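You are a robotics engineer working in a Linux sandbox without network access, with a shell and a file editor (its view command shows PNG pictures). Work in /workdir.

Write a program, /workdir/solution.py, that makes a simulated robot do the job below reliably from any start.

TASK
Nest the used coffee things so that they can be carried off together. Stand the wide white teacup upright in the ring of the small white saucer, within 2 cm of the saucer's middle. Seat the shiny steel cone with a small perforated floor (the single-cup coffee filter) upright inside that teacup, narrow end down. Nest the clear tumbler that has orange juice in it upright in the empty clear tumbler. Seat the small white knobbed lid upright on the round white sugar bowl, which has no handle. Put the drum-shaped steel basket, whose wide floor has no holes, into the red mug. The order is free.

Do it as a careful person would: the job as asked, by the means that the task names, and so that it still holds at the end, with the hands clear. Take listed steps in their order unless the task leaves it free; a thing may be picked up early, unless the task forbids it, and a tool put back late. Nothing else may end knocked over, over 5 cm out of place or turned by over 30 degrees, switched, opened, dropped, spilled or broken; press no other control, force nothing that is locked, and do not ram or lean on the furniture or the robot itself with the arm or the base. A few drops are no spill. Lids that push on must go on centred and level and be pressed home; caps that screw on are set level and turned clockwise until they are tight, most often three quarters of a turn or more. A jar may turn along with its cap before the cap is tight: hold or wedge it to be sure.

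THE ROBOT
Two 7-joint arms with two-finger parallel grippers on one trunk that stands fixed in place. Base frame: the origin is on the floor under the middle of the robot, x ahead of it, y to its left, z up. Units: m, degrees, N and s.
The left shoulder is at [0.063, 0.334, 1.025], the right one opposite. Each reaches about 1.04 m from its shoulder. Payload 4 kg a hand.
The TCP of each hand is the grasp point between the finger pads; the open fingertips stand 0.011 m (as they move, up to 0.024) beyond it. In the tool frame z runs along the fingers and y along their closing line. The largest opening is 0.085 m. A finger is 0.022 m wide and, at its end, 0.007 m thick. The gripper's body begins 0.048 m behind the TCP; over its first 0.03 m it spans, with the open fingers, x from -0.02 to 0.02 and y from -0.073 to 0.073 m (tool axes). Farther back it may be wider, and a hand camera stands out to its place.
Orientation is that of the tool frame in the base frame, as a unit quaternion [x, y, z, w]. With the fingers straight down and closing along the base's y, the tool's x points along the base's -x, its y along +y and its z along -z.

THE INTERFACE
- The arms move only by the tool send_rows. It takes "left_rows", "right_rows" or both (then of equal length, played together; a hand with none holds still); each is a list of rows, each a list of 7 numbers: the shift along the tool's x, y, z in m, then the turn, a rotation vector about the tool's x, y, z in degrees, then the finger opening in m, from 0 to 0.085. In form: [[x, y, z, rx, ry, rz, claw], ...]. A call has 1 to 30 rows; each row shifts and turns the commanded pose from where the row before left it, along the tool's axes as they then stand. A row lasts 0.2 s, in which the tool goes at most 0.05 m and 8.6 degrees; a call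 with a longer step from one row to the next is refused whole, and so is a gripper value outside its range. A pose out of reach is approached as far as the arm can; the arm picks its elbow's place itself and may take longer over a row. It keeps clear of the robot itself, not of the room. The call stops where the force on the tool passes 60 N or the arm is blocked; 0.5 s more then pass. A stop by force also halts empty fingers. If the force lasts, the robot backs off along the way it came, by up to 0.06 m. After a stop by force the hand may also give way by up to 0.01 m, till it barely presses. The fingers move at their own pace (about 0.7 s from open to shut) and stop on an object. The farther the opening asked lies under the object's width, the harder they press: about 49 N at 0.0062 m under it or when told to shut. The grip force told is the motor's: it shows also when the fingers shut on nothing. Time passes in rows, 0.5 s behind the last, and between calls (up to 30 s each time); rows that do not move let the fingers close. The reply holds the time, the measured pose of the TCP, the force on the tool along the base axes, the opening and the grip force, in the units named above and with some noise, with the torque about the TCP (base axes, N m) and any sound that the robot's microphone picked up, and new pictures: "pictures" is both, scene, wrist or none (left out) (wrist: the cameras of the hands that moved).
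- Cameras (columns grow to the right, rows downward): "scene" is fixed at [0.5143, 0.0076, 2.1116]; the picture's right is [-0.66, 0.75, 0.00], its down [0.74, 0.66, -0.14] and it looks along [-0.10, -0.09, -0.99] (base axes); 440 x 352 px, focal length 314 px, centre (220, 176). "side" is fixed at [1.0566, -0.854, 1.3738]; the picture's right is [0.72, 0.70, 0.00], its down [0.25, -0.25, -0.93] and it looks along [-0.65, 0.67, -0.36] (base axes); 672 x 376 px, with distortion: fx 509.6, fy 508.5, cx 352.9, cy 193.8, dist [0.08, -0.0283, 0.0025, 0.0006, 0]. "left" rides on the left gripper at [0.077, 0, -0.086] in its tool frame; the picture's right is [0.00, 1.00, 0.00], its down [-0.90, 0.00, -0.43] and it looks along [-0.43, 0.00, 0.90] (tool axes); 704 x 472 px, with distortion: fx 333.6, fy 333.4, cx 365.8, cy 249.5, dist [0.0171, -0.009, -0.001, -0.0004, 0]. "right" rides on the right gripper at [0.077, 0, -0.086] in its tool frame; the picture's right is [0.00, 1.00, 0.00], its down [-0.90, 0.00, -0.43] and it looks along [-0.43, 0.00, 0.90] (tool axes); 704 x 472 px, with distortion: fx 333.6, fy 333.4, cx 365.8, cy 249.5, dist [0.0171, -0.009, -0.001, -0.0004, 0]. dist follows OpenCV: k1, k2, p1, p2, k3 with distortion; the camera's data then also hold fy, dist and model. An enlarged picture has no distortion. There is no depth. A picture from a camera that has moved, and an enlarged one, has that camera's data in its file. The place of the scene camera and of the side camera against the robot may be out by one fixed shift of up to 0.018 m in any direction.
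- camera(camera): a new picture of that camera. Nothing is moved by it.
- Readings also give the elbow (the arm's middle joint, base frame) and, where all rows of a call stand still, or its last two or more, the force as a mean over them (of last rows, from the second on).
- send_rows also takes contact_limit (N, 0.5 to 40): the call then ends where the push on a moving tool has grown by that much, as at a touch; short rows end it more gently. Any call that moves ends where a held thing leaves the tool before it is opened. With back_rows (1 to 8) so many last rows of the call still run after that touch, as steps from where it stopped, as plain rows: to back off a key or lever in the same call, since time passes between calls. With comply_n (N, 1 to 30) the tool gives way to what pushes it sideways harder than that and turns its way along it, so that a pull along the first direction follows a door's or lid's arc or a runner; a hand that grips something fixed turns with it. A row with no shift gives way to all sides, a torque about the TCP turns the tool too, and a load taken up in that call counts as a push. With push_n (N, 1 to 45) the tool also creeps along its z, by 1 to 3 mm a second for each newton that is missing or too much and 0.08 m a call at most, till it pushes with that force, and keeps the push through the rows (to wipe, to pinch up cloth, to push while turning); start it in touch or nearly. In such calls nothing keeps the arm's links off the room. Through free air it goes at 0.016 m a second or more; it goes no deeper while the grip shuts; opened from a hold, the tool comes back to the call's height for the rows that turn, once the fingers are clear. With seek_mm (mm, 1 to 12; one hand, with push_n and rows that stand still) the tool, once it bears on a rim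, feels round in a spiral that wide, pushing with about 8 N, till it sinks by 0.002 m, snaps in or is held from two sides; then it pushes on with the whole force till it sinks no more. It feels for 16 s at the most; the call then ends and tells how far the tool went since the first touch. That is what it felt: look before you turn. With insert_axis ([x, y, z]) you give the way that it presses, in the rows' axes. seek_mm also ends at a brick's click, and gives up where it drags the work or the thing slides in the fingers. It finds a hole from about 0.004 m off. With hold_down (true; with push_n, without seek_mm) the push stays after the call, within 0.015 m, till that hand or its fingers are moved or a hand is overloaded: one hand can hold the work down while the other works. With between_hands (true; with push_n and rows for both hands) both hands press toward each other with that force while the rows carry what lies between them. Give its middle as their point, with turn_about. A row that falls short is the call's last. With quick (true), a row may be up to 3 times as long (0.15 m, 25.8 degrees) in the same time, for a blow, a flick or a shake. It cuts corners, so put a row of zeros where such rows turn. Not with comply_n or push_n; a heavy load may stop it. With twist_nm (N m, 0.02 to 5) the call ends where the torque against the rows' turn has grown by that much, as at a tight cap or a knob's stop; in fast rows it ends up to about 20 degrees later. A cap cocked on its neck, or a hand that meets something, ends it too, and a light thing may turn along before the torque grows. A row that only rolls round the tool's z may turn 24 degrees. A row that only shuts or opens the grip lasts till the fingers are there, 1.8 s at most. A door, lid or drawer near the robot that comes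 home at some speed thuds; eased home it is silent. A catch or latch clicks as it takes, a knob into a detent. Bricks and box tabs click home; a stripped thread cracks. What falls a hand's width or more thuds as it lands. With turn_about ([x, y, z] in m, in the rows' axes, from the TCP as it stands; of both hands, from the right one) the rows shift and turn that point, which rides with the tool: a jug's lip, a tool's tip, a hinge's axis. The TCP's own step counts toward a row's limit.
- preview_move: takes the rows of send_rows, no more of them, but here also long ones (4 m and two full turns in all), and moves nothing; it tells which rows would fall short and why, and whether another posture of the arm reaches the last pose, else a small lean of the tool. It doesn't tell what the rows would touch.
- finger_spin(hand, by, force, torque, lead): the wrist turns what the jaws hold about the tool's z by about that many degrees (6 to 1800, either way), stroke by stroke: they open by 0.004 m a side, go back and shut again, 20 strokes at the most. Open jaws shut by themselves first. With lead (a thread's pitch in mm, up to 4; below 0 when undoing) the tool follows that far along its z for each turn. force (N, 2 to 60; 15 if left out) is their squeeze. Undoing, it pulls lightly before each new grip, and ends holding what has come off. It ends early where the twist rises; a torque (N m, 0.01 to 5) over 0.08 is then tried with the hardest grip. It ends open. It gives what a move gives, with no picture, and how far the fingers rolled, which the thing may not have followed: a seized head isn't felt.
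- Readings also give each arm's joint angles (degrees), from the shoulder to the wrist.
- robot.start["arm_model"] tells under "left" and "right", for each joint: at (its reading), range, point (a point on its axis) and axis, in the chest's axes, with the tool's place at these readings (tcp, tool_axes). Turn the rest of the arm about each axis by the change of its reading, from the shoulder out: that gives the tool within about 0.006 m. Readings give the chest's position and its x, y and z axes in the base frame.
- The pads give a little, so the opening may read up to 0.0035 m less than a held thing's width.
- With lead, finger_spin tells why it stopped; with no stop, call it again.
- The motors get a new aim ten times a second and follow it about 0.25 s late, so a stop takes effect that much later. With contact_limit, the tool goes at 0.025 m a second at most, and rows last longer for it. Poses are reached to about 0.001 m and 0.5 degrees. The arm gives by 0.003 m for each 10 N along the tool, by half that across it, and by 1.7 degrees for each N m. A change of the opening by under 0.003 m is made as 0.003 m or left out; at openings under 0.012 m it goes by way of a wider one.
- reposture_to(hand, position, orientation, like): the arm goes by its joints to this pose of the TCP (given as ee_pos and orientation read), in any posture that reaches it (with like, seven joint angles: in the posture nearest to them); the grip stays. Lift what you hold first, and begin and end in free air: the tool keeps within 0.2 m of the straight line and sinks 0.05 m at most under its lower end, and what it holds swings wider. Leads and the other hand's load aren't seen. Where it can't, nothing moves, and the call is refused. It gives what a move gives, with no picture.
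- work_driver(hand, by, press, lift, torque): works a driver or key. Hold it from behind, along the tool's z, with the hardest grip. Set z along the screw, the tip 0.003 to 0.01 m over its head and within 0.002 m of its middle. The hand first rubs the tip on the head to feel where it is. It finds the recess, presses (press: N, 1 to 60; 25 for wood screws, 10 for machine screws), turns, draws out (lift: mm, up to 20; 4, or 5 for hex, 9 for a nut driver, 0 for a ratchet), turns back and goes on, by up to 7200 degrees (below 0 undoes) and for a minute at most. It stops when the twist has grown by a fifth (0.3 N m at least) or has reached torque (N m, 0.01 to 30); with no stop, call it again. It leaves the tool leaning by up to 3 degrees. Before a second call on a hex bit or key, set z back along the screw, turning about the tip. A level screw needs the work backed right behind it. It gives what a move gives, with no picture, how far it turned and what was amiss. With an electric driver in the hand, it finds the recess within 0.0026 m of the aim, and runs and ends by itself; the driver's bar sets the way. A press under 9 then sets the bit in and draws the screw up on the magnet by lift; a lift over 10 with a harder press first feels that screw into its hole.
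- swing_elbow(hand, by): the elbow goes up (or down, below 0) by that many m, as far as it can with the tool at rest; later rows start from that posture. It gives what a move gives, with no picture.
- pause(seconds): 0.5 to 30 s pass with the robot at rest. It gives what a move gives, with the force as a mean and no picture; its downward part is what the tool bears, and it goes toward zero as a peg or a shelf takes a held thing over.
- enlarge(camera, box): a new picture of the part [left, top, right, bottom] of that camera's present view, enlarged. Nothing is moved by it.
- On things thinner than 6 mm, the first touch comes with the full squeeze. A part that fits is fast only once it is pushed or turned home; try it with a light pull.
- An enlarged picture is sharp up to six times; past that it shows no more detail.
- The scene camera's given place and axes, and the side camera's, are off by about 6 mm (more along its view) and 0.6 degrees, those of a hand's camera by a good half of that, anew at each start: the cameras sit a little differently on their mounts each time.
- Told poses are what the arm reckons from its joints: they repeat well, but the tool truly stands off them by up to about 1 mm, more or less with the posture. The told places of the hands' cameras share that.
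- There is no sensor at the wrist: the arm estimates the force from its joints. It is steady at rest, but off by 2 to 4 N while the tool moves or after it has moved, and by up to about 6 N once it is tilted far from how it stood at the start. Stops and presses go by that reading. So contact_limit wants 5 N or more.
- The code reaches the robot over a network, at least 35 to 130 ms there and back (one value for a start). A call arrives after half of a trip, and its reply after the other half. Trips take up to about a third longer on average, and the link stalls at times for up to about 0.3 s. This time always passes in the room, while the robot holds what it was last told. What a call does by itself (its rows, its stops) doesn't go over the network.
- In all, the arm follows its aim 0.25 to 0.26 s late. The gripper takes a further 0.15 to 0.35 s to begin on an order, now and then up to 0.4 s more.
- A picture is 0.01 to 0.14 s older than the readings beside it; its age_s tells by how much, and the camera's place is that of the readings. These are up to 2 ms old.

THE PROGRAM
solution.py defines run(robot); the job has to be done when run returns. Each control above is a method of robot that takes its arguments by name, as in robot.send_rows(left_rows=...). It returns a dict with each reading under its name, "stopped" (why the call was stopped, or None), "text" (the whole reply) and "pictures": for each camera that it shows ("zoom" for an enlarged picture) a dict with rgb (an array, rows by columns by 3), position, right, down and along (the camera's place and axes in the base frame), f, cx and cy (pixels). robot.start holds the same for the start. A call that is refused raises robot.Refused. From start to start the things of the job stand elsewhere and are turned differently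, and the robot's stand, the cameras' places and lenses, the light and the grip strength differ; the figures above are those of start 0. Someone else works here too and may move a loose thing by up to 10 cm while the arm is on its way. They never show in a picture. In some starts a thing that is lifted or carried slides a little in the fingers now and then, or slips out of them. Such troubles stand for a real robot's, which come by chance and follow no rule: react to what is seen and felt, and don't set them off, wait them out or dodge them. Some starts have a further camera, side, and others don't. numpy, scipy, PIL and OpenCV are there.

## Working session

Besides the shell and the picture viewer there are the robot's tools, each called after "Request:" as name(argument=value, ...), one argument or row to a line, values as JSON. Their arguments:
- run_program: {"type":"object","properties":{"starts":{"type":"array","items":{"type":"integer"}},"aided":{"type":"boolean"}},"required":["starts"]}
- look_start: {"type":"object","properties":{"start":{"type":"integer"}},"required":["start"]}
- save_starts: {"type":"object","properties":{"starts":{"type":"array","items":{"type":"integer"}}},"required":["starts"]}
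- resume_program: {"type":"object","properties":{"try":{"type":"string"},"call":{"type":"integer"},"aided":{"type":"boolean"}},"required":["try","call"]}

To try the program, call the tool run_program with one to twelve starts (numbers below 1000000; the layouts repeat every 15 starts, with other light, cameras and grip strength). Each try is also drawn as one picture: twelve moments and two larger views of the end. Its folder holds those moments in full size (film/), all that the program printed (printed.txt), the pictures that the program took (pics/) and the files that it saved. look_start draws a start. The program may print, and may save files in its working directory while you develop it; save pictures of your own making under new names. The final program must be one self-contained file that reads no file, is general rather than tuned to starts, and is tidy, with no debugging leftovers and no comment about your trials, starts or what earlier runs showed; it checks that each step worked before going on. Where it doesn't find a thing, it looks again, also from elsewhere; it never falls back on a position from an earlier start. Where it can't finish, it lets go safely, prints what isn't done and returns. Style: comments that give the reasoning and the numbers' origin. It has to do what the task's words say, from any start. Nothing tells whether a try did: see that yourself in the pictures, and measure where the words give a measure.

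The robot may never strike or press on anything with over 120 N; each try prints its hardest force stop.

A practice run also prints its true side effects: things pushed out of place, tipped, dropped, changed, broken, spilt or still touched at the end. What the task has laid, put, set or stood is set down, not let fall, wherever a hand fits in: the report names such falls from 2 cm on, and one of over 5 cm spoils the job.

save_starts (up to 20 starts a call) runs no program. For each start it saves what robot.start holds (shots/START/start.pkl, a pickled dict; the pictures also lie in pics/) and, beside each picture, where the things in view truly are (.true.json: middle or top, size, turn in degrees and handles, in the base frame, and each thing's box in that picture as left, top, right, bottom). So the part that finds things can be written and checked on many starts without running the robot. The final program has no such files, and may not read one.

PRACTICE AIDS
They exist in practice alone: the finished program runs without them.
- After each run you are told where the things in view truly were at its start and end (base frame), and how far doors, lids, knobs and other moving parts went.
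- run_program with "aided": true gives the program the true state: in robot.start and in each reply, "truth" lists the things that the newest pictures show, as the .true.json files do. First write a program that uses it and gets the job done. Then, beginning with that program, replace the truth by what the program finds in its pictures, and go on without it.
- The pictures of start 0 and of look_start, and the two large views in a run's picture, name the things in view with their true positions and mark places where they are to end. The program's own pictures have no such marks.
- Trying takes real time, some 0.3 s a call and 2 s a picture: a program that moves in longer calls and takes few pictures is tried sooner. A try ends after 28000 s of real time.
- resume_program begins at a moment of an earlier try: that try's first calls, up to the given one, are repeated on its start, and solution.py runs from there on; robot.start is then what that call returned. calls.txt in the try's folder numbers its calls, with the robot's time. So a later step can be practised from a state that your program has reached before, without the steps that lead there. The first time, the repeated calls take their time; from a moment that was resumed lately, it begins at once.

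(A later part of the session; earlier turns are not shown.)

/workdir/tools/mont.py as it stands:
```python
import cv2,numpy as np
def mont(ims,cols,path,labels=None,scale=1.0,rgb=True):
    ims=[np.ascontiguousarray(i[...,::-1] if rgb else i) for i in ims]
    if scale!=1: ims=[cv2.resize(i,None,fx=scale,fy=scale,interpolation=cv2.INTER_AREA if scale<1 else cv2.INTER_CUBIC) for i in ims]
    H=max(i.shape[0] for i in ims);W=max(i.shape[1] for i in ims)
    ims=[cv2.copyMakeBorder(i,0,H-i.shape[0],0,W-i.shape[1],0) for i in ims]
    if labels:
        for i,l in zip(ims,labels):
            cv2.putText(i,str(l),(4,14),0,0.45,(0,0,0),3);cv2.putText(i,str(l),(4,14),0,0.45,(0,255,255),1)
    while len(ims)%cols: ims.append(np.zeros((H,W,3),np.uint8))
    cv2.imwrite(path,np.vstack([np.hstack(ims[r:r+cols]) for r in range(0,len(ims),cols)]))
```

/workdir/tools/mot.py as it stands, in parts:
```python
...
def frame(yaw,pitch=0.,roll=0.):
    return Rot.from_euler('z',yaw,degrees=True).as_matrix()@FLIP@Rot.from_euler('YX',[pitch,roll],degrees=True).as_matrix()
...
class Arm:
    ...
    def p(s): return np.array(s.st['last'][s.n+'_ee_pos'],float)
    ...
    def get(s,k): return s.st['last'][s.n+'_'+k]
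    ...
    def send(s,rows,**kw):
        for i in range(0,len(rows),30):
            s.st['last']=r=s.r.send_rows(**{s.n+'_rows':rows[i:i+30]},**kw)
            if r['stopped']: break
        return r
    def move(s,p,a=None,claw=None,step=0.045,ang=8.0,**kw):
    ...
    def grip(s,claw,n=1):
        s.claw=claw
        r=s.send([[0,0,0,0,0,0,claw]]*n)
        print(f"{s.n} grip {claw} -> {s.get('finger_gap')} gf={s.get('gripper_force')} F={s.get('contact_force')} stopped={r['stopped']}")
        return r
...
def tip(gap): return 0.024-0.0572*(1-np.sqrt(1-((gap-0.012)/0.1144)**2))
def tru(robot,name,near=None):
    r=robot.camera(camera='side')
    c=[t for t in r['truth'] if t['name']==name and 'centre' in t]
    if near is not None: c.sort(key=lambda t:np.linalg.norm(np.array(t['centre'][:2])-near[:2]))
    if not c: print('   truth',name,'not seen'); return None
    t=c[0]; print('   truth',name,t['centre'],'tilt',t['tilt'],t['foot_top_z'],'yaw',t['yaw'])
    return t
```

```bash
cd /workdir; sed -e 's/ q=.*//' runs/006_start0/printed.txt | cut -c1-190 | head -72; python3 -c "
import sys;sys.path.insert(0,'tools')
from mont import *
import pickle
d=pickle.load(open('runs/006_start0/ex5.pkl','rb'))
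ks=[k for k in d if k[0]=='s']
mont([d[k]['rgb'][:,140:532] for k in ks],5,'view/a.png',ks,0.85)
ks=[k for k in d if k[0]=='w']
mont([d[k]['rgb'][:,100:620] for k in ks],5,'view/b.png',ks,0.7)
"
```

```text
left move [0.48  0.199 1.06 ] [120.   0.   0.] err 0.8mm 0.32deg stop= t=3.8 F=[-0.6, -0.2, 0.5] gap=0.0205 gf=0.0
left move [0.48   0.199  0.9677] [120.   0.   0.] err 0.4mm 0.28deg stop= t=5.1 F=[-0.9, 0.5, -0.6] gap=0.0205 gf=0.1
left move [0.48   0.199  0.9477] [120.   0.   0.] err 0.4mm 0.28deg stop= t=6.5 F=[-0.9, -0.1, -0.4] gap=0.0205 gf=0.1
left grip 0.036 -> 0.0367 gf=0.1 F=[-0.6, -0.3, 0.2] stopped=None
left move [0.48  0.199 1.03 ] [120.   0.   0.] err 0.4mm 0.38deg stop= t=10.2 F=[-0.3, -0.5, -1.4] gap=0.0365 gf=0.0
left move [0.485 0.411 1.03 ] [120.   0.   0.] err 0.6mm 0.36deg stop= t=12.4 F=[-0.4, -0.5, -0.3] gap=0.0365 gf=0.0
left move [0.485 0.411 0.99 ] [120.   0.   0.] err 0.6mm 0.28deg stop= t=16.2 F=[-0.2, -0.2, 0.3] gap=0.0365 gf=0.1
   truth single filter basket [0.485, 0.411, 0.966] tilt 1 [0.952, 0.979] yaw -101.0
left move [0.485 0.411 0.975] [120.   0.   0.] err 0.8mm 0.54deg stop= t=18.2 F=[0.8, -0.3, 0.4] gap=0.0365 gf=0.1
   truth single filter basket [0.484, 0.412, 0.95] tilt 1 [0.937, 0.964] yaw -101.0
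left move [0.485 0.411 0.968] [120.   0.   0.] err 0.6mm 0.30deg stop= t=19.6 F=[0.3, 1.0, -0.1] gap=0.0365 gf=0.0
   truth single filter basket [0.484, 0.41, 0.943] tilt 1 [0.93, 0.957] yaw -101.0
left move [0.485 0.411 0.962] [120.   0.   0.] err 0.6mm 0.34deg stop= t=20.8 F=[-0.1, -0.3, -0.4] gap=0.0365 gf=0.1
   truth single filter basket [0.485, 0.411, 0.937] tilt 1 [0.924, 0.951] yaw -101.0
left move [0.485 0.411 0.956] [120.   0.   0.] err 0.4mm 0.58deg stop= t=22.1 F=[-0.8, 0.3, 0.3] gap=0.0365 gf=0.1
   truth single filter basket [0.484, 0.411, 0.932] tilt 1 [0.918, 0.945] yaw -101.0
left grip 0.02 -> 0.0195 gf=0.0 F=[-0.7, 0.2, 0.4] stopped=None
left move [0.485 0.411 1.04 ] [120.   0.   0.] err 0.7mm 0.36deg stop= t=26.6 F=[-1.1, -0.9, -0.8] gap=0.0195 gf=0.1
   truth single filter basket [0.484, 0.411, 0.93] tilt 0 [0.917, 0.943] yaw -101.0
   truth teacup [0.485, 0.399, 0.941] tilt 0 [0.91, 0.972] yaw -90.0
left move [0.4419 0.411  1.0484] [270.   0.  -6.] err 0.6mm 0.23deg stop= t=31.9 F=[0.0, -1.1, -0.6] gap=0.0195 gf=0.0
left move [0.4387 0.411  1.0082] [270.   0.  -6.] err 1.1mm 0.27deg stop= t=33.3 F=[-0.4, 0.0, 0.1] gap=0.0195 gf=0.1
left move [0.4419 0.411  0.9784] [270.   0.  -6.] err 1.2mm 0.27deg stop= t=35.1 F=[0.3, 0.1, 0.1] gap=0.0195 gf=0.0
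left grip 0.0 -> 0.004 gf=45.2 F=[-0.8, -0.1, 3.9] stopped=None
   truth teacup [0.484, 0.399, 0.941] tilt 1 [0.91, 0.973] yaw -91.0
left move [0.4419 0.411  1.0184] [270.   0.  -6.] err 0.7mm 0.58deg stop= t=38.2 F=[-0.7, -0.8, -3.0] gap=0.004 gf=45.4
   truth teacup [0.481, 0.398, 0.979] tilt 3 [0.946, 1.012] yaw -91.0
left move [0.6019 0.253  1.0184] [270.   0.  -6.] err 1.6mm 0.16deg stop= t=40.9 F=[-0.3, -0.3, -2.5] gap=0.004 gf=46.0
   truth teacup [0.643, 0.241, 0.978] tilt 2 [0.945, 1.011] yaw -91.0
left move [0.6019 0.253  0.9784] [270.   0.  -6.] err 7.5mm 0.57deg stop=stopped in row 20 (left hand): the force on the to t=45.9 F=[-0.4, -0.7, -2.3] gap=0.004 gf=45.1
   truth teacup [0.643, 0.241, 0.948] tilt 1 [0.916, 0.98] yaw -91.0
left grip 0.02 -> 0.02 gf=0.2 F=[1.1, -0.1, -0.2] stopped=None
left move [0.5969 0.2538 1.0357] [270.   0.  -6.] err 0.3mm 0.20deg stop= t=49.3 F=[0.3, -0.1, -0.9] gap=0.02 gf=0.0
   truth teacup [0.642, 0.241, 0.947] tilt 0 [0.916, 0.978] yaw -90.0
   truth saucer [0.645, 0.253, 0.92] tilt 0 [0.91, 0.93] yaw -50.0
   truth single filter basket [0.641, 0.254, 0.936] tilt 0 [0.923, 0.949] yaw -101.0
left move [0.5966 0.2537 1.0758] [270.   0.  -6.] err 1.0mm 0.20deg stop= t=50.9 F=[0.6, 0.2, -1.3] gap=0.02 gf=0.0
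left move [0.35 0.4  1.15] [180.  25.   0.] err 0.9mm 0.12deg stop= t=54.2 F=[-0.9, -0.9, -0.6] gap=0.02 gf=0.1
right move [ 0.4  -0.1   1.15] [200.  20.   0.] err 0.7mm 0.25deg stop= t=59.2 F=[-0.5, 0.1, -1.1] gap=0.0405 gf=0.0
right move [ 0.454  -0.0358  1.0199] [200.  20.   0.] err 0.4mm 0.16deg stop= t=60.7 F=[0.1, 0.1, 0.0] gap=0.0405 gf=0.1
right move [ 0.4669 -0.0311  0.9823] [200.  20.   0.] err 0.7mm 0.25deg stop= t=62.0 F=[-0.1, 0.4, -0.4] gap=0.0405 gf=0.0
right move [ 0.4765 -0.0276  0.9542] [200.  20.   0.] err 1.0mm 0.26deg stop= t=63.9 F=[0.1, -1.4, -0.9] gap=0.0405 gf=0.1
right grip 0.0 -> 0.0192 gf=49.0 F=[-0.7, -1.0, -0.8] stopped=None
right move [ 0.4765 -0.0276  1.0392] [200.  20.   0.] err 0.2mm 0.26deg stop= t=67.2 F=[1.0, 0.9, -2.0] gap=0.0192 gf=48.7
   truth sugar bowl lid [0.48, -0.026, 1.012] tilt 0 [0.994, 1.03] yaw 36.0
right move [0.6295 0.0474 1.0392] [200.  20.   0.] err 1.1mm 0.58deg stop= t=69.8 F=[-1.6, 0.9, -0.1] gap=0.0192 gf=48.7
right move [0.6295 0.0474 1.0042] [200.  20.   0.] err 8.7mm 0.47deg stop=stopped in row 18 (right hand): the force on the t t=74.3 F=[-0.4, 0.3, 0.4] gap=0.0192 gf=49.1
   truth sugar bowl lid [0.633, 0.049, 0.986] tilt 0 [0.968, 1.004] yaw 36.0
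right grip 0.04 -> 0.04 gf=0.1 F=[-0.4, 0.7, 0.0] stopped=None
right move [0.6131 0.042  1.0597] [200.  20.   0.] err 1.0mm 0.23deg stop= t=77.6 F=[0.4, 0.5, -1.3] gap=0.04 gf=0.1
   truth sugar bowl lid [0.633, 0.049, 0.986] tilt 0 [0.968, 1.004] yaw 36.0
   truth sugar bowl [0.634, 0.049, 0.942] tilt 0 [0.91, 0.975] yaw 65.0
right move [ 0.5555 -0.194   1.09  ] [-100.    0.    0.] err 0.7mm 0.22deg stop= t=80.6 F=[-0.4, -0.9, 1.1] gap=0.0853 gf=0.0
right move [ 0.5555 -0.194   1.03  ] [-100.    0.    0.] err 1.0mm 0.41deg stop= t=82.0 F=[-0.9, 1.9, 0.4] gap=0.0853 gf=0.0
right move [ 0.5555 -0.194   0.99  ] [-100.    0.    0.] err 0.8mm 0.18deg stop= t=84.4 F=[-0.4, -1.0, 0.3] gap=0.0853 gf=0.0
right grip 0.0 -> 0.0793 gf=48.6 F=[-0.6, -1.6, 0.1] stopped=None
   truth tumbler [0.555, -0.194, 0.956] tilt 0 [0.91, 1.002] yaw 64.0
right move [ 0.5555 -0.194   1.095 ] [-100.    0.    0.] err 0.9mm 0.18deg stop= t=88.6 F=[-0.3, -0.2, -2.7] gap=0.0793 gf=48.6
   truth tumbler [0.555, -0.195, 1.062] tilt 0 [1.016, 1.108] yaw 63.0
right move [ 0.4815 -0.442   1.095 ] [-100.    0.    0.] err 2.0mm 0.18deg stop= t=92.4 F=[-1.4, 1.1, -1.9] gap=0.0793 gf=48.6
right move [ 0.4815 -0.442   1.    ] [-100.    0.    0.] err 63.8mm 0.27deg stop=stopped in row 18 (right hand): the force on the t t=97.0 F=[0.2, -0.1, -0.7] gap=0.0793 gf=49.5
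right grip 0.085 -> 0.0853 gf=0.1 F=[0.6, 0.1, 1.0] stopped=None
right move [ 0.4804 -0.4411  1.1239] [-100.    0.    0.] err 0.4mm 0.39deg stop= t=101.0 F=[-0.5, 0.2, -0.2] gap=0.0853 gf=0.1
[{'name': 'tumbler', 'centre': [0.481, -0.442, 1.03], 'size': [0.08, 0.078, 0.092], 'yaw': 63.0, 'tilt': 0, 'foot_top_z': [0.984, 1.077]}, {'name': 'tumbler', 'centre': [0.481, -0.442, 0.956
right move [ 0.56 -0.25  1.11] [-100.    0.    0.] err 1.7mm 0.57deg stop= t=103.7 F=[-0.6, 1.5, 1.8] gap=0.0853 gf=0.0
right move [ 0.643 -0.087  1.04 ] [-60.   0.   0.] err 1.1mm 0.28deg stop= t=105.7 F=[-0.1, 0.4, 0.9] gap=0.0195 gf=0.1
right move [ 0.643  -0.087   0.9651] [-60.   0.   0.] err 1.5mm 0.28deg stop= t=107.5 F=[0.6, -0.4, 1.8] gap=0.0195 gf=0.0
right move [ 0.643  -0.087   0.9451] [-60.   0.   0.] err 0.7mm 0.15deg stop= t=109.0 F=[0.4, 0.2, 0.3] gap=0.0195 gf=0.0
right grip 0.036 -> 0.0365 gf=0.0 F=[-0.4, -0.3, 1.0] stopped=None
right move [ 0.643 -0.087  1.06 ] [-60.   0.   0.] err 1.2mm 0.34deg stop= t=113.7 F=[-0.1, 0.3, 1.1] gap=0.036 gf=0.1
right move [ 0.62 -0.45  1.06] [-60.   0.   0.] err 1.4mm 0.28deg stop= t=116.9 F=[-0.6, 0.2, 0.0] gap=0.036 gf=0.1
right move [ 0.568 -0.571  1.06 ] [-110.    0.    0.] err 1.6mm 0.17deg stop= t=119.0 F=[-0.8, -0.6, 1.6] gap=0.036 gf=0.1
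```

View /workdir/view/a.png

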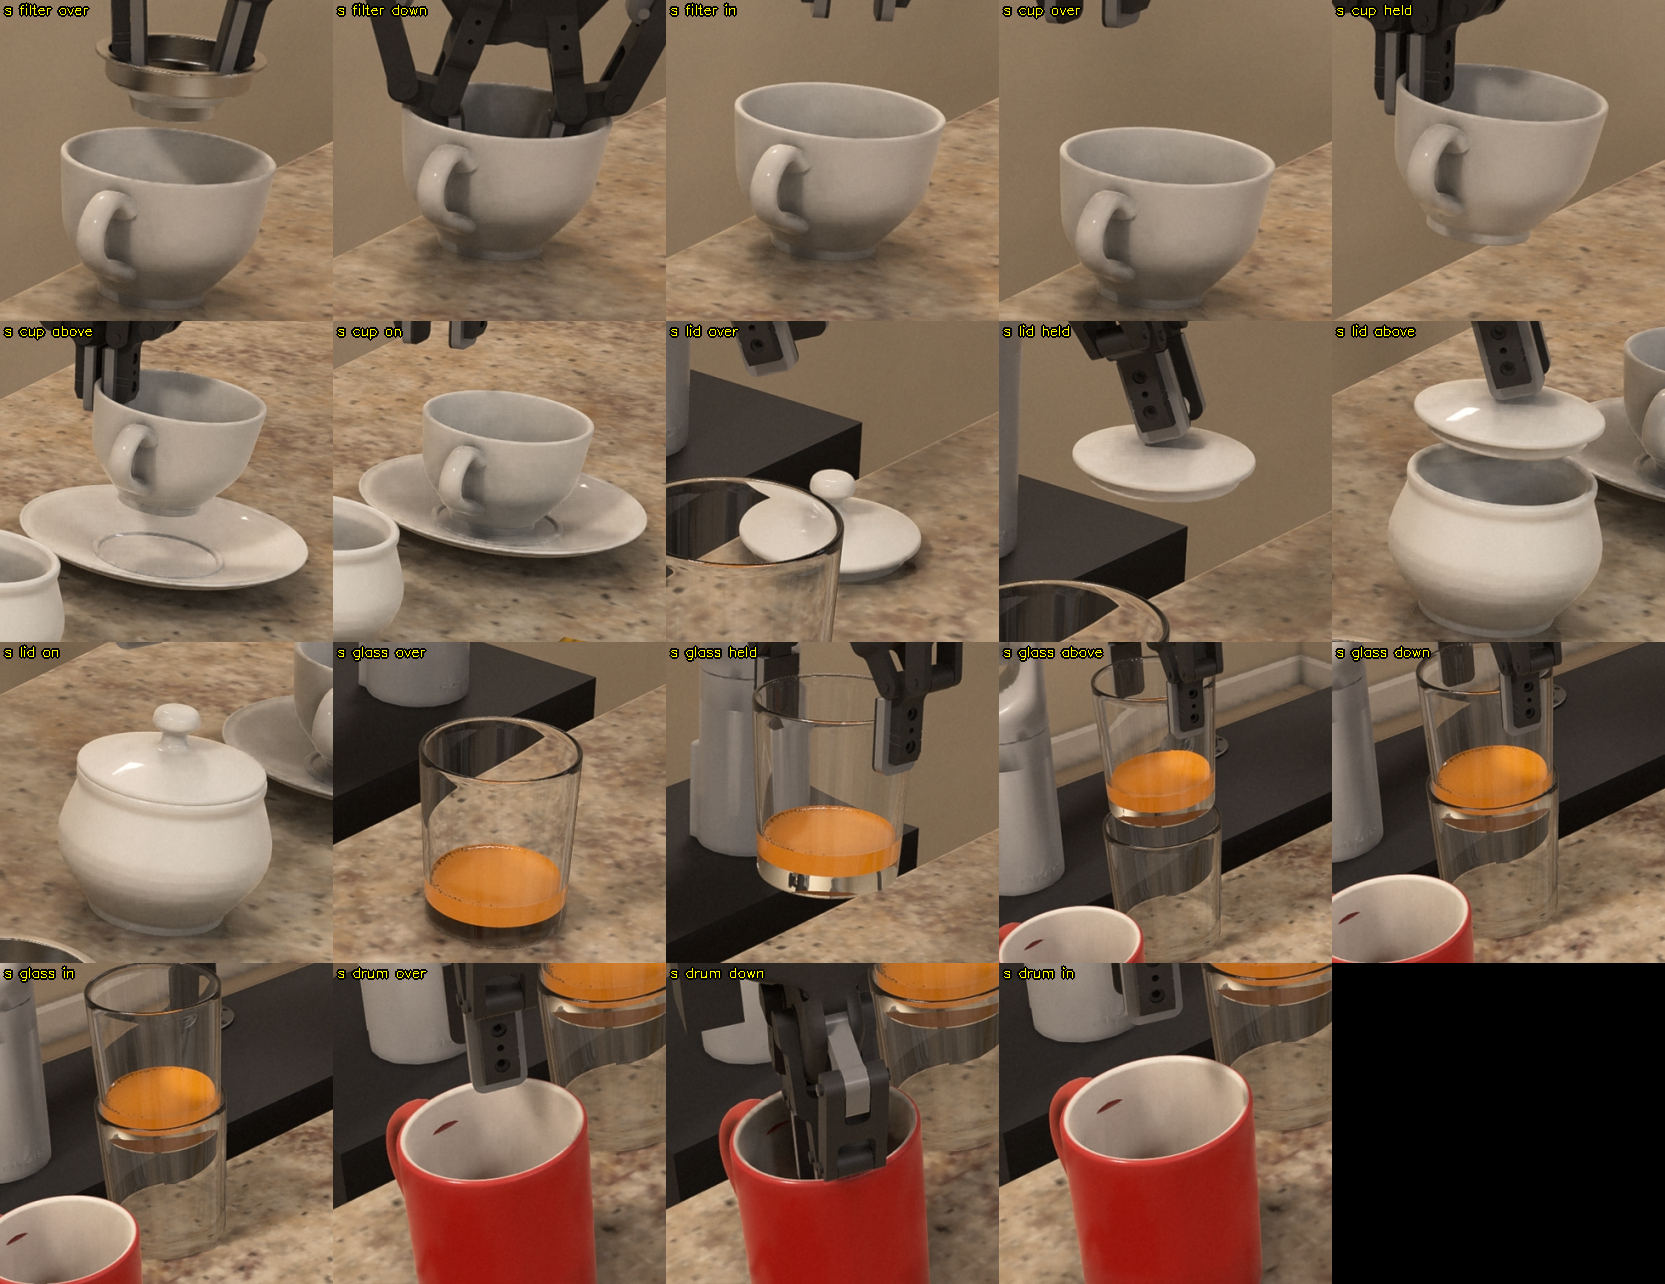

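View /workdir/view/b.png

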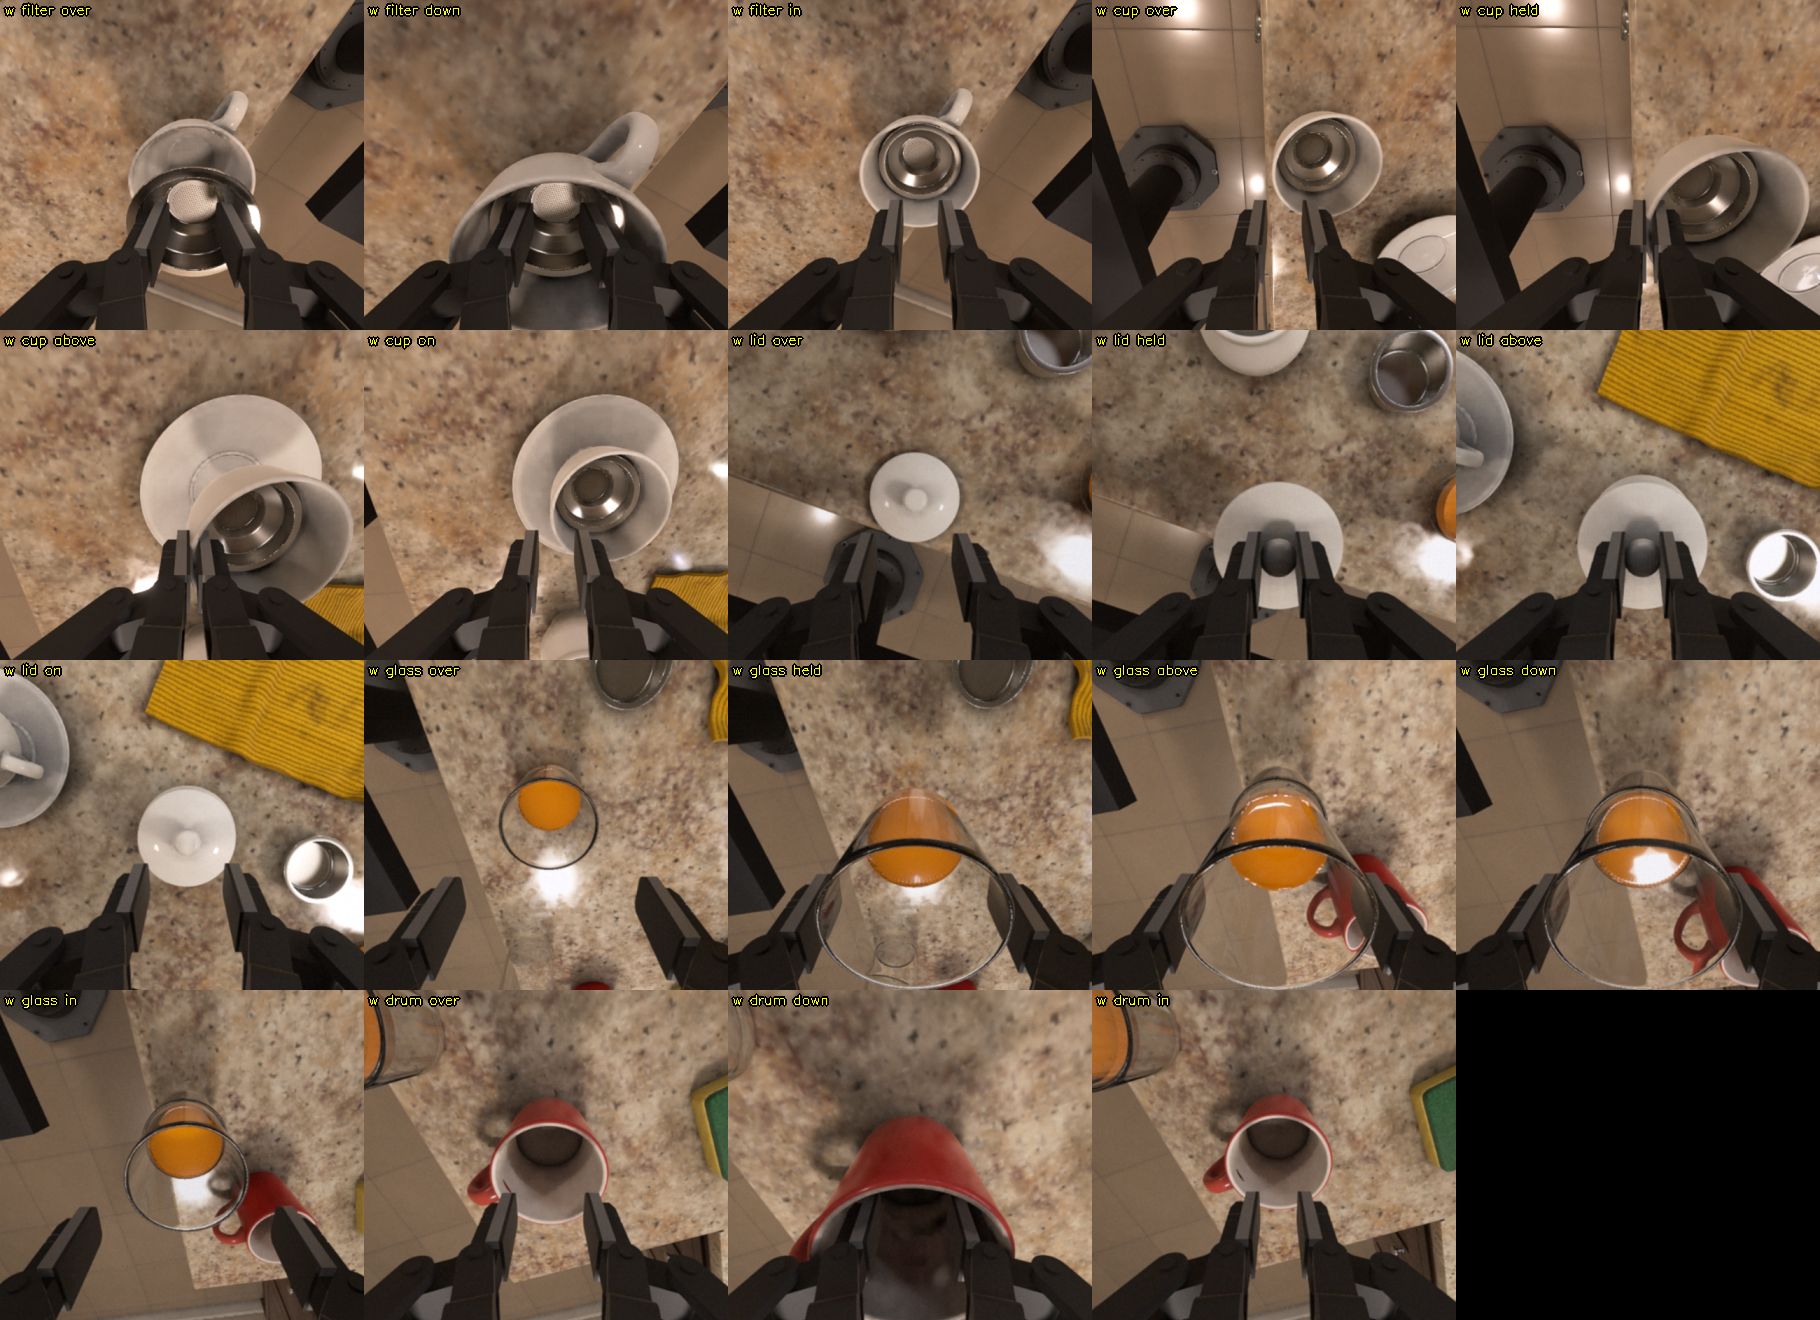

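```bash
cd /workdir; sed -n 78,100p runs/006_start0/calls.txt; cat > tools/ex6.py <<'EOF'
def run(robot):
    st={'last':robot.start}
    A=Arm(robot,'right',st); A.claw=0.0
    b=np.array([0.4815,-0.442])
    def both():
        r=robot.camera(camera='side'); print('    ',[(t['centre'],t['tilt'],t['yaw'],t['foot_top_z']) for t in r['truth'] if t['name']=='tumbler'])
    for yaw in (-100,-96,-92,-88,-84,-80,-76):
        A.move([*b,1.085],[yaw,0,0]); A.move([*b,1.085])
        A.move([*b,1.02],step=0.002,contact_limit=6); print(A.p); both()
    r=A.send([[0,0,0,0,0,0,0.0]]*10,push_n=15); print(A.p,A.get('contact_force'),r['stopped']); both()
    r=A.send([[0,0,0,0,0,2,0.0]]*6+[[0,0,0,0,0,-2,0.0]]*12+[[0,0,0,0,0,2,0.0]]*6,push_n=8); print(A.p,A.get('contact_force'),r['stopped']); both()
    A.grip(0.085,3); A.move(A.p+[0,0,0.05],step=0.01); both()
EOF
cat tools/mot.py tools/ex6.py > solution.py
```

```text
78 82.0 s send_rows
79 84.4 s send_rows
80 86.2 s send_rows
81 86.3 s camera
82 88.6 s send_rows
83 88.7 s camera
84 88.8 s enlarge
85 89.0 s camera
86 92.4 s send_rows
87 92.7 s enlarge
88 92.8 s camera
89 97.0 s send_rows
90 97.1 s enlarge
91 97.3 s camera
92 98.9 s send_rows
93 101.0 s send_rows
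94 101.1 s enlarge
95 101.3 s camera
96 103.7 s send_rows
97 105.7 s send_rows
98 107.5 s send_rows
99 109.0 s send_rows
100 111.5 s send_rows
```

Request:
resume_program(
  try="006_start0",
  call=86,
  aided=true,
)

```text
start 0: the program ran to its end; ended at 131 s after 35 calls; force stops 0; side effects: glass tipped; picture: runs/007_start0/film.png
truly, at the start (base frame, m): teacup middle [0.485, 0.399, 0.941], turned -90.0 degrees; saucer middle [0.645, 0.253, 0.92], turned -50.0 degrees; single filter basket middle [0.48, 0.199, 0.923], turned -100.0 degrees; teacup top [0.485, 0.411, 0.917], turned -90.0 degrees; sugar bowl lid middle [0.481, -0.026, 0.928], turned 36.0 degrees; sugar bowl middle [0.634, 0.049, 0.942], turned 65.0 degrees; tumbler middle [0.555, -0.194, 0.956], turned 64.0 degrees; tumbler middle [0.481, -0.442, 0.956], turned -146.0 degrees; blind filter basket middle [0.643, -0.087, 0.922], turned -84.0 degrees; mug middle [0.55, -0.573, 0.957], turned -174.0 degrees
truly, at the end (base frame, m): teacup middle [0.642, 0.241, 0.947], turned -90.0 degrees; saucer middle [0.645, 0.253, 0.92], turned -50.0 degrees; single filter basket middle [0.641, 0.254, 0.936], turned -101.0 degrees; teacup top [0.642, 0.253, 0.923], turned -90.0 degrees; sugar bowl lid middle [0.633, 0.049, 0.986], turned 36.0 degrees; sugar bowl middle [0.634, 0.049, 0.942], turned 65.0 degrees; tumbler middle [0.46, -0.428, 1.035], turned 84.0 degrees; tumbler middle [0.473, -0.435, 0.956], turned -143.0 degrees; blind filter basket middle [0.643, -0.087, 0.922], turned -84.0 degrees; mug middle [0.55, -0.573, 0.957], turned -174.0 degrees; sponge middle [0.745, -0.62, 0.926]; steel milk jug middle [0.81, -0.49, 0.965], turned 110.0 degrees
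truly, parts that move: top drawer slides from 0 (shut) to 475 (open) mm: 0 at the start, 0 to 0 on the way, 0 at the end; second drawer slides from 0 (shut) to 475 (open) mm: 0 at the start, 0 to 0 on the way, 0 at the end; one-cup button slides from 0 (shut) to 2 (open) mm: -0 at the start, -0 to -0 on the way, -0 at the end; base cupboard door turns from 0 (shut) to 108 (open) degrees: 0 at the start, 0 to 0 on the way, 0 at the end; two-cup button slides from 0 (shut) to 2 (open) mm: -0 at the start, -0 to -0 on the way, -0 at the end; hot water button slides from 0 (shut) to 2 (open) mm: -0 at the start, -0 to -0 on the way, -0 at the end; steam wand turns from 0 (shut) to 38 (open) degrees: -0 at the start, -0 to -0 on the way, -0 at the end
 gap=0.0793 gf=48.3 q=[-23.3, 17.6, -11.7, 79.1, 3.5, 83.7, 107.9] model=[  0.53  72.43 110.47]
[ 0.4809 -0.4415  1.0824]
     [([0.481, -0.442, 1.049], 0, 80.0, [1.003, 1.095]), ([0.473, -0.435, 0.956], 0, -142.0, [0.91, 1.002])]
right move [ 0.4815 -0.442   1.085 ] [-80.   0.   0.] err 0.7mm 0.24deg stop= t=112.1 F=[-1.2, -0.2, -1.7] gap=0.0793 gf=48.9 q=[-23.8, 17.8, -12.3, 78.5, 3.7, 84.1, 111.5] model=[  0.57  83.81 114.47]
right move [ 0.4815 -0.442   1.085 ] [-80.   0.   0.] err 0.9mm 0.02deg stop= t=113.0 F=[-0.9, -0.3, -2.0] gap=0.0793 gf=48.0 q=[-23.6, 17.7, -12.4, 78.5, 3.7, 84.1, 111.3] model=[  0.57  83.81 114.47]
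right move [ 0.4815 -0.442   1.02  ] [-80.   0.   0.] err 62.3mm 0.18deg stop=stopped in row 5 (right hand): the force on the to t=114.5 F=[0.3, 0.4, -2.7] gap=0.0793 gf=48.9 q=[-23.7, 17.8, -12.4, 78.9, 3.7, 83.7, 111.3] model=[  0.53  72.43 114.47]
[ 0.482  -0.4413  1.0823]
     [([0.482, -0.441, 1.049], 0, 83.0, [1.003, 1.095]), ([0.473, -0.435, 0.956], 0, -142.0, [0.91, 1.002])]
right move [ 0.4815 -0.442   1.085 ] [-76.   0.   0.] err 0.7mm 0.45deg stop= t=115.5 F=[0.0, 0.3, -3.8] gap=0.0793 gf=48.5 q=[-24.3, 17.5, -13.1, 78.9, 4.1, 83.8, 115.6] model=[  0.57  83.81 118.47]
right move [ 0.4815 -0.442   1.085 ] [-76.   0.   0.] err 0.9mm 0.32deg stop= t=116.4 F=[-0.3, -0.3, -1.6] gap=0.0793 gf=48.9 q=[-24.2, 17.8, -13.1, 78.5, 3.9, 84.3, 115.2] model=[  0.57  83.81 118.47]
right move [ 0.4815 -0.442   1.02  ] [-76.   0.   0.] err 62.4mm 0.25deg stop=stopped in row 4 (right hand): the force on the to t=117.8 F=[-0.7, 1.6, -3.4] gap=0.0793 gf=48.9 q=[-24.2, 17.9, -13.1, 78.9, 3.9, 83.8, 115.2] model=[  0.53  72.43 118.47]
[ 0.4813 -0.4413  1.0824]
     [([0.481, -0.442, 1.049], 0, 87.0, [1.003, 1.095]), ([0.473, -0.435, 0.956], 0, -142.0, [0.91, 1.002])]
[ 0.4818 -0.4416  1.0813] [-1.6, -0.4, 9.2] None
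     [([0.482, -0.442, 1.048], 0, 87.0, [1.002, 1.094]), ([0.473, -0.435, 0.956], 0, -142.0, [0.91, 1.002])]
[ 0.4816 -0.4412  1.0814] [-0.6, 0.8, 1.8] None
     [([0.482, -0.441, 1.048], 0, 88.0, [1.002, 1.094]), ([0.474, -0.435, 0.956], 0, -142.0, [0.91, 1.002])]
right grip 0.085 -> 0.0853 gf=0.2 F=[-2.4, -0.9, 1.4] stopped=None
right move [ 0.4815 -0.4415  1.1319] [-76.   0.   0.] err 2.4mm 0.17deg stop= t=130.8 F=[1.2, 0.0, 0.1] gap=0.0853 gf=0.1 q=[-23.9, 17.6, -13.2, 70.7, 3.9, 92.3, 115.6] model=[  0.6   92.28 118.41]
     [([0.458, -0.428, 1.035], 38, 83.0, [0.967, 1.103]), ([0.473, -0.435, 0.956], 1, -143.0, [0.91, 1.003])]
```

```bash
cd /workdir; sed -e 's/ q=.*//' runs/007_start0/printed.txt | cut -c1-190 | head -22
```

```text
right move [ 0.4815 -0.442   1.085 ] [-100.    0.    0.] err 0.7mm 0.48deg stop= t=93.3 F=[0.2, -0.4, -2.6] gap=0.0793 gf=48.8
right move [ 0.4815 -0.442   1.085 ] [-100.    0.    0.] err 0.6mm 0.49deg stop= t=94.1 F=[0.4, -0.6, -2.4] gap=0.0793 gf=48.7
right move [ 0.4815 -0.442   1.02  ] [-100.    0.    0.] err 43.7mm 0.49deg stop=stopped in row 14 (right hand): the force on the t t=97.5 F=[-0.2, -0.4, -1.8] gap=0.0793 gf=48.7
[ 0.4812 -0.4418  1.0637]
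     [([0.481, -0.442, 1.03], 0, 64.0, [0.984, 1.076]), ([0.481, -0.442, 0.956], 0, -146.0, [0.91, 1.002])]
right move [ 0.4815 -0.442   1.085 ] [-96.   0.   0.] err 0.6mm 0.16deg stop= t=98.5 F=[-0.3, 0.1, -5.4] gap=0.0793 gf=48.5
right move [ 0.4815 -0.442   1.085 ] [-96.   0.   0.] err 0.8mm 0.18deg stop= t=99.3 F=[-0.6, 0.8, -1.2] gap=0.0793 gf=49.0
right move [ 0.4815 -0.442   1.02  ] [-96.   0.   0.] err 62.5mm 0.14deg stop=stopped in row 4 (right hand): the force on the to t=100.8 F=[-1.8, -0.4, -1.3] gap=0.0793 gf=48.8
[ 0.4818 -0.4424  1.0825]
     [([0.482, -0.443, 1.049], 0, 68.0, [1.003, 1.095]), ([0.473, -0.435, 0.956], 0, -142.0, [0.91, 1.002])]
right move [ 0.4815 -0.442   1.085 ] [-92.   0.   0.] err 0.4mm 0.22deg stop= t=101.8 F=[-0.4, 0.4, -2.5] gap=0.0793 gf=48.2
right move [ 0.4815 -0.442   1.085 ] [-92.   0.   0.] err 0.3mm 0.22deg stop= t=102.7 F=[-0.1, 0.4, -2.0] gap=0.0793 gf=48.9
right move [ 0.4815 -0.442   1.02  ] [-92.   0.   0.] err 62.1mm 0.19deg stop=stopped in row 5 (right hand): the force on the to t=104.3 F=[-0.3, -0.3, -2.2] gap=0.0793 gf=48.4
[ 0.4814 -0.4418  1.0821]
     [([0.482, -0.442, 1.049], 0, 71.0, [1.003, 1.095]), ([0.473, -0.435, 0.956], 0, -142.0, [0.91, 1.002])]
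right move [ 0.4815 -0.442   1.085 ] [-88.   0.   0.] err 0.7mm 0.27deg stop= t=105.3 F=[-1.8, 0.3, -1.2] gap=0.0793 gf=48.7
right move [ 0.4815 -0.442   1.085 ] [-88.   0.   0.] err 0.6mm 0.19deg stop= t=106.1 F=[-0.3, 0.4, -1.3] gap=0.0793 gf=48.5
right move [ 0.4815 -0.442   1.02  ] [-88.   0.   0.] err 62.2mm 0.19deg stop=stopped in row 5 (right hand): the force on the to t=107.7 F=[-0.8, -0.9, -2.2] gap=0.0793 gf=49.1
[ 0.4818 -0.4418  1.0822]
     [([0.482, -0.442, 1.049], 0, 76.0, [1.003, 1.095]), ([0.473, -0.435, 0.956], 0, -142.0, [0.91, 1.002])]
right move [ 0.4815 -0.442   1.085 ] [-84.   0.   0.] err 0.4mm 0.36deg stop= t=108.7 F=[-0.6, -0.6, -3.5] gap=0.0793 gf=48.6
right move [ 0.4815 -0.442   1.085 ] [-84.   0.   0.] err 1.0mm 0.16deg stop= t=109.5 F=[-0.6, -1.0, -3.3] gap=0.0793 gf=48.8
```

View /workdir/runs/007_start0/film.png

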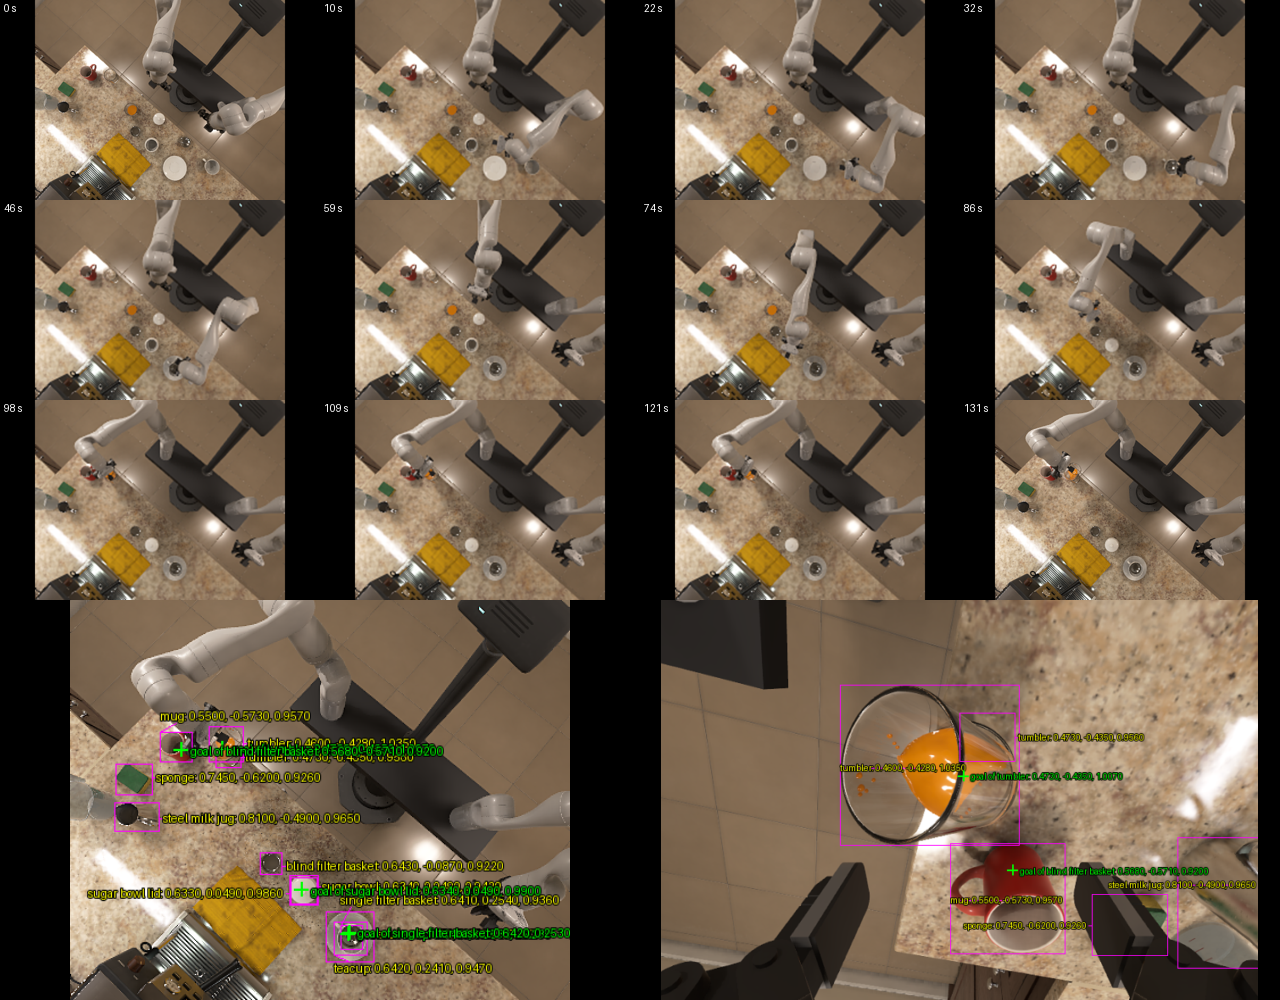

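```bash
cd /workdir; cat > tools/ex6.py <<'EOF'
def run(robot):
    st={'last':robot.start}
    A=Arm(robot,'right',st); A.claw=0.0
    b=np.array([0.4815,-0.442])
    def both():
        r=robot.camera(camera='side'); print('    ',[(t['centre'],t['tilt'],t['yaw'],t['foot_top_z']) for t in r['truth'] if t['name']=='tumbler'])
    A.move([*b,1.085],[-110,0,0]); A.move([*b,1.085])
    A.move([*b,1.072],step=0.002,contact_limit=6)
    for k in range(10):
        A.send([[0,0,0.001,0,0,0,0.0]]+[[0,0,0,0,0,0,0.0]]*3); print(A.p,A.get('contact_force'))
        if A.get('contact_force')[2]>1: break
    both()
    for k in range(7):
        r=A.send([[0,0,0,0,0,-1,0.0]]*4,push_n=4); print(A.p,A.get('contact_force'),r['stopped']); both()
    A.grip(0.085,3); A.move(A.p+[0,0,0.05],step=0.01); both()
    # drum grips
    c=np.array([0.643,-0.087])
    A.move([0.56,-0.25,1.11]);A.move([c[0],c[1],1.04],[-60,0,0],0.02)
    for depth,g,ox,oy in ((0.011,0.036,0,0),(0.011,0.036,0.0015,0),(0.011,0.040,0,0.0015),(0.008,0.046,0,0),(0.008,0.046,0.002,0),(0.008,0.046,0,0.002),(0.004,0.046,0.002,0),(0.016,0.037,0.002,0),(0.016,0.037,0,0.002)):
        print('=====',depth,g,ox,oy)
        z=0.9334-depth+tip(g); q=c+frame(-60)[:2,:2]@[ox,oy]
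        A.move([*q,z+0.03],claw=0.02)
        A.move([*q,z],step=0.005,contact_limit=8)
        A.grip(g,3)
        A.move([*q,z+0.02],step=0.015)
        t=tru(robot,'blind filter basket'); print('   hold',np.round((np.array(t['centre'])-A.p)@A.R,4),'depth',t['centre'][2]+0.0117-(A.p[2]-tip(g)))
        A.move([*q,A.p[2]-(t['foot_top_z'][0]-0.911)],step=0.005,contact_limit=8)
        A.grip(0.02,3)
        t=tru(robot,'blind filter basket'); c=np.array(t['centre'][:2])
EOF
cat tools/mot.py tools/ex6.py > solution.py
```

```text
(no output)
```

Request:
resume_program(
  try="006_start0",
  call=86,
  aided=true,
)

```text
start 0: the program ran to its end; ended at 207 s after 100 calls; force stops 0; side effects: none; picture: runs/008_start0/film.png
truly, at the start (base frame, m): teacup middle [0.485, 0.399, 0.941], turned -90.0 degrees; saucer middle [0.645, 0.253, 0.92], turned -50.0 degrees; single filter basket middle [0.48, 0.199, 0.923], turned -100.0 degrees; teacup top [0.485, 0.411, 0.917], turned -90.0 degrees; sugar bowl lid middle [0.481, -0.026, 0.928], turned 36.0 degrees; sugar bowl middle [0.634, 0.049, 0.942], turned 65.0 degrees; tumbler middle [0.555, -0.194, 0.956], turned 64.0 degrees; tumbler middle [0.481, -0.442, 0.956], turned -146.0 degrees; blind filter basket middle [0.643, -0.087, 0.922], turned -84.0 degrees; mug middle [0.55, -0.573, 0.957], turned -174.0 degrees
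truly, at the end (base frame, m): teacup middle [0.642, 0.241, 0.947], turned -90.0 degrees; saucer middle [0.645, 0.253, 0.92], turned -50.0 degrees; single filter basket middle [0.641, 0.254, 0.936], turned -101.0 degrees; teacup top [0.642, 0.253, 0.923], turned -90.0 degrees; sugar bowl lid middle [0.633, 0.049, 0.986], turned 36.0 degrees; sugar bowl middle [0.634, 0.049, 0.942], turned 65.0 degrees; tumbler middle [0.482, -0.442, 1.03], turned 81.0 degrees; tumbler middle [0.482, -0.442, 0.956], turned -125.0 degrees; blind filter basket middle [0.648, -0.081, 0.922], turned -78.0 degrees; mug middle [0.55, -0.573, 0.957], turned -174.0 degrees; yellow microfibre cloth middle [0.823, -0.025, 0.915], its own corners [[0.732, 0.129, 0.916], [0.723, -0.164, 0.925], [0.917, -0.18, 0.914], [0.924, 0.123, 0.913]], 98% lying open; drip tray middle [1.002, 0.0, 0.939], turned -90.0 degrees; drip grille middle [1.016, 0.0, 0.957], turned -90.0 degrees; portafilter middle [0.977, 0.018, 1.086], turned -105.0 degrees; steam wand middle [1.003, -0.149, 1.093], turned to -0.0 degrees (shut 0.0, open 38.0); hot water button middle [0.957, -0.051, 1.202], slid to -0.0 (shut 0.0, open 0.002)
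truly, parts that move: hot water button slides from 0 (shut) to 2 (open) mm: -0 at the start, -0 to -0 on the way, -0 at the end; two-cup button slides from 0 (shut) to 2 (open) mm: -0 at the start, -0 to -0 on the way, -0 at the end; one-cup button slides from 0 (shut) to 2 (open) mm: -0 at the start, -0 to -0 on the way, -0 at the end; steam wand turns from 0 (shut) to 38 (open) degrees: -0 at the start, -0 to -0 on the way, -0 at the end
odel=[ 0.68 83.64 96.76]
right grip 0.02 -> 0.0195 gf=0.1 F=[-1.0, -0.1, 2.0] stopped=None
   truth blind filter basket [0.647, -0.083, 0.922] tilt 0 [0.91, 0.933] yaw -80.0
===== 0.016 0.037 0.002 0
right move [ 0.646  -0.0813  0.97  ] [-60.   0.   0.] err 0.4mm 0.28deg stop= t=189.8 F=[0.1, -0.1, 0.9] gap=0.0195 gf=0.0 q=[16.5, 51.3, -19.5, 42.6, 15.1, 87.7, 90.6] model=[ 0.68 86.92 96.56]
right move [ 0.646  -0.0813  0.94  ] [-60.   0.   0.] err 0.3mm 0.15deg stop= t=191.6 F=[-0.8, -0.4, -0.1] gap=0.0195 gf=0.0 q=[16.0, 51.9, -19.5, 46.9, 15.3, 82.9, 89.9] model=[ 0.67 82.   96.56]
right grip 0.037 -> 0.0367 gf=0.1 F=[-0.6, -0.5, -0.1] stopped=None
right move [ 0.646  -0.0813  0.96  ] [-60.   0.   0.] err 0.2mm 0.38deg stop= t=194.3 F=[-0.4, -0.4, 0.4] gap=0.0367 gf=0.0 q=[16.6, 51.9, -19.4, 43.2, 15.3, 87.0, 90.4] model=[ 0.68 85.23 96.56]
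   truth blind filter basket [0.647, -0.082, 0.942] tilt 1 [0.93, 0.954] yaw -79.0
   hold [-0.0009  0.0007  0.0181] depth 0.016217470383384502
right move [ 0.646  -0.0813  0.9411] [-60.   0.   0.] err 0.4mm 0.49deg stop= t=195.9 F=[0.0, 0.5, 0.1] gap=0.0367 gf=0.1 q=[16.1, 51.8, -19.4, 46.8, 15.3, 83.0, 89.4] model=[ 0.67 82.17 96.56]
right grip 0.02 -> 0.02 gf=0.0 F=[0.1, 0.5, 0.3] stopped=None
   truth blind filter basket [0.646, -0.082, 0.922] tilt 0 [0.91, 0.933] yaw -79.0
===== 0.016 0.037 0 0.002
right move [ 0.6477 -0.081   0.97  ] [-60.   0.   0.] err 0.6mm 0.34deg stop= t=198.9 F=[-0.3, 0.5, 0.6] gap=0.02 gf=0.1 q=[16.9, 52.0, -19.3, 41.0, 15.3, 88.8, 90.7] model=[ 0.69 87.27 96.6 ]
right move [ 0.6477 -0.081   0.94  ] [-60.   0.   0.] err 0.8mm 0.27deg stop= t=201.0 F=[0.1, -0.5, 0.8] gap=0.02 gf=0.1 q=[16.0, 52.1, -19.4, 46.6, 15.4, 82.9, 90.0] model=[ 0.68 82.32 96.6 ]
right grip 0.037 -> 0.0372 gf=0.0 F=[0.4, -0.8, 0.8] stopped=None
right move [ 0.6477 -0.081   0.96  ] [-60.   0.   0.] err 0.5mm 0.43deg stop= t=203.6 F=[-1.1, -0.3, 0.2] gap=0.0372 gf=0.0 q=[16.7, 52.1, -19.2, 42.7, 15.2, 87.1, 90.0] model=[ 0.68 85.57 96.6 ]
   truth blind filter basket [0.648, -0.081, 0.942] tilt 0 [0.93, 0.954] yaw -79.0
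   hold [-0.0003  0.0001  0.0184] depth 0.015917470383384424
right move [ 0.6477 -0.081   0.9414] [-60.   0.   0.] err 1.2mm 0.15deg stop= t=205.2 F=[-0.3, -0.4, 0.1] gap=0.0372 gf=0.1 q=[16.3, 52.5, -19.3, 45.5, 15.4, 84.0, 90.2] model=[ 0.68 82.54 96.6 ]
right grip 0.02 -> 0.0205 gf=0.0 F=[0.3, 0.0, 1.1] stopped=None
   truth blind filter basket [0.648, -0.081, 0.922] tilt 0 [0.91, 0.933] yaw -78.0
```

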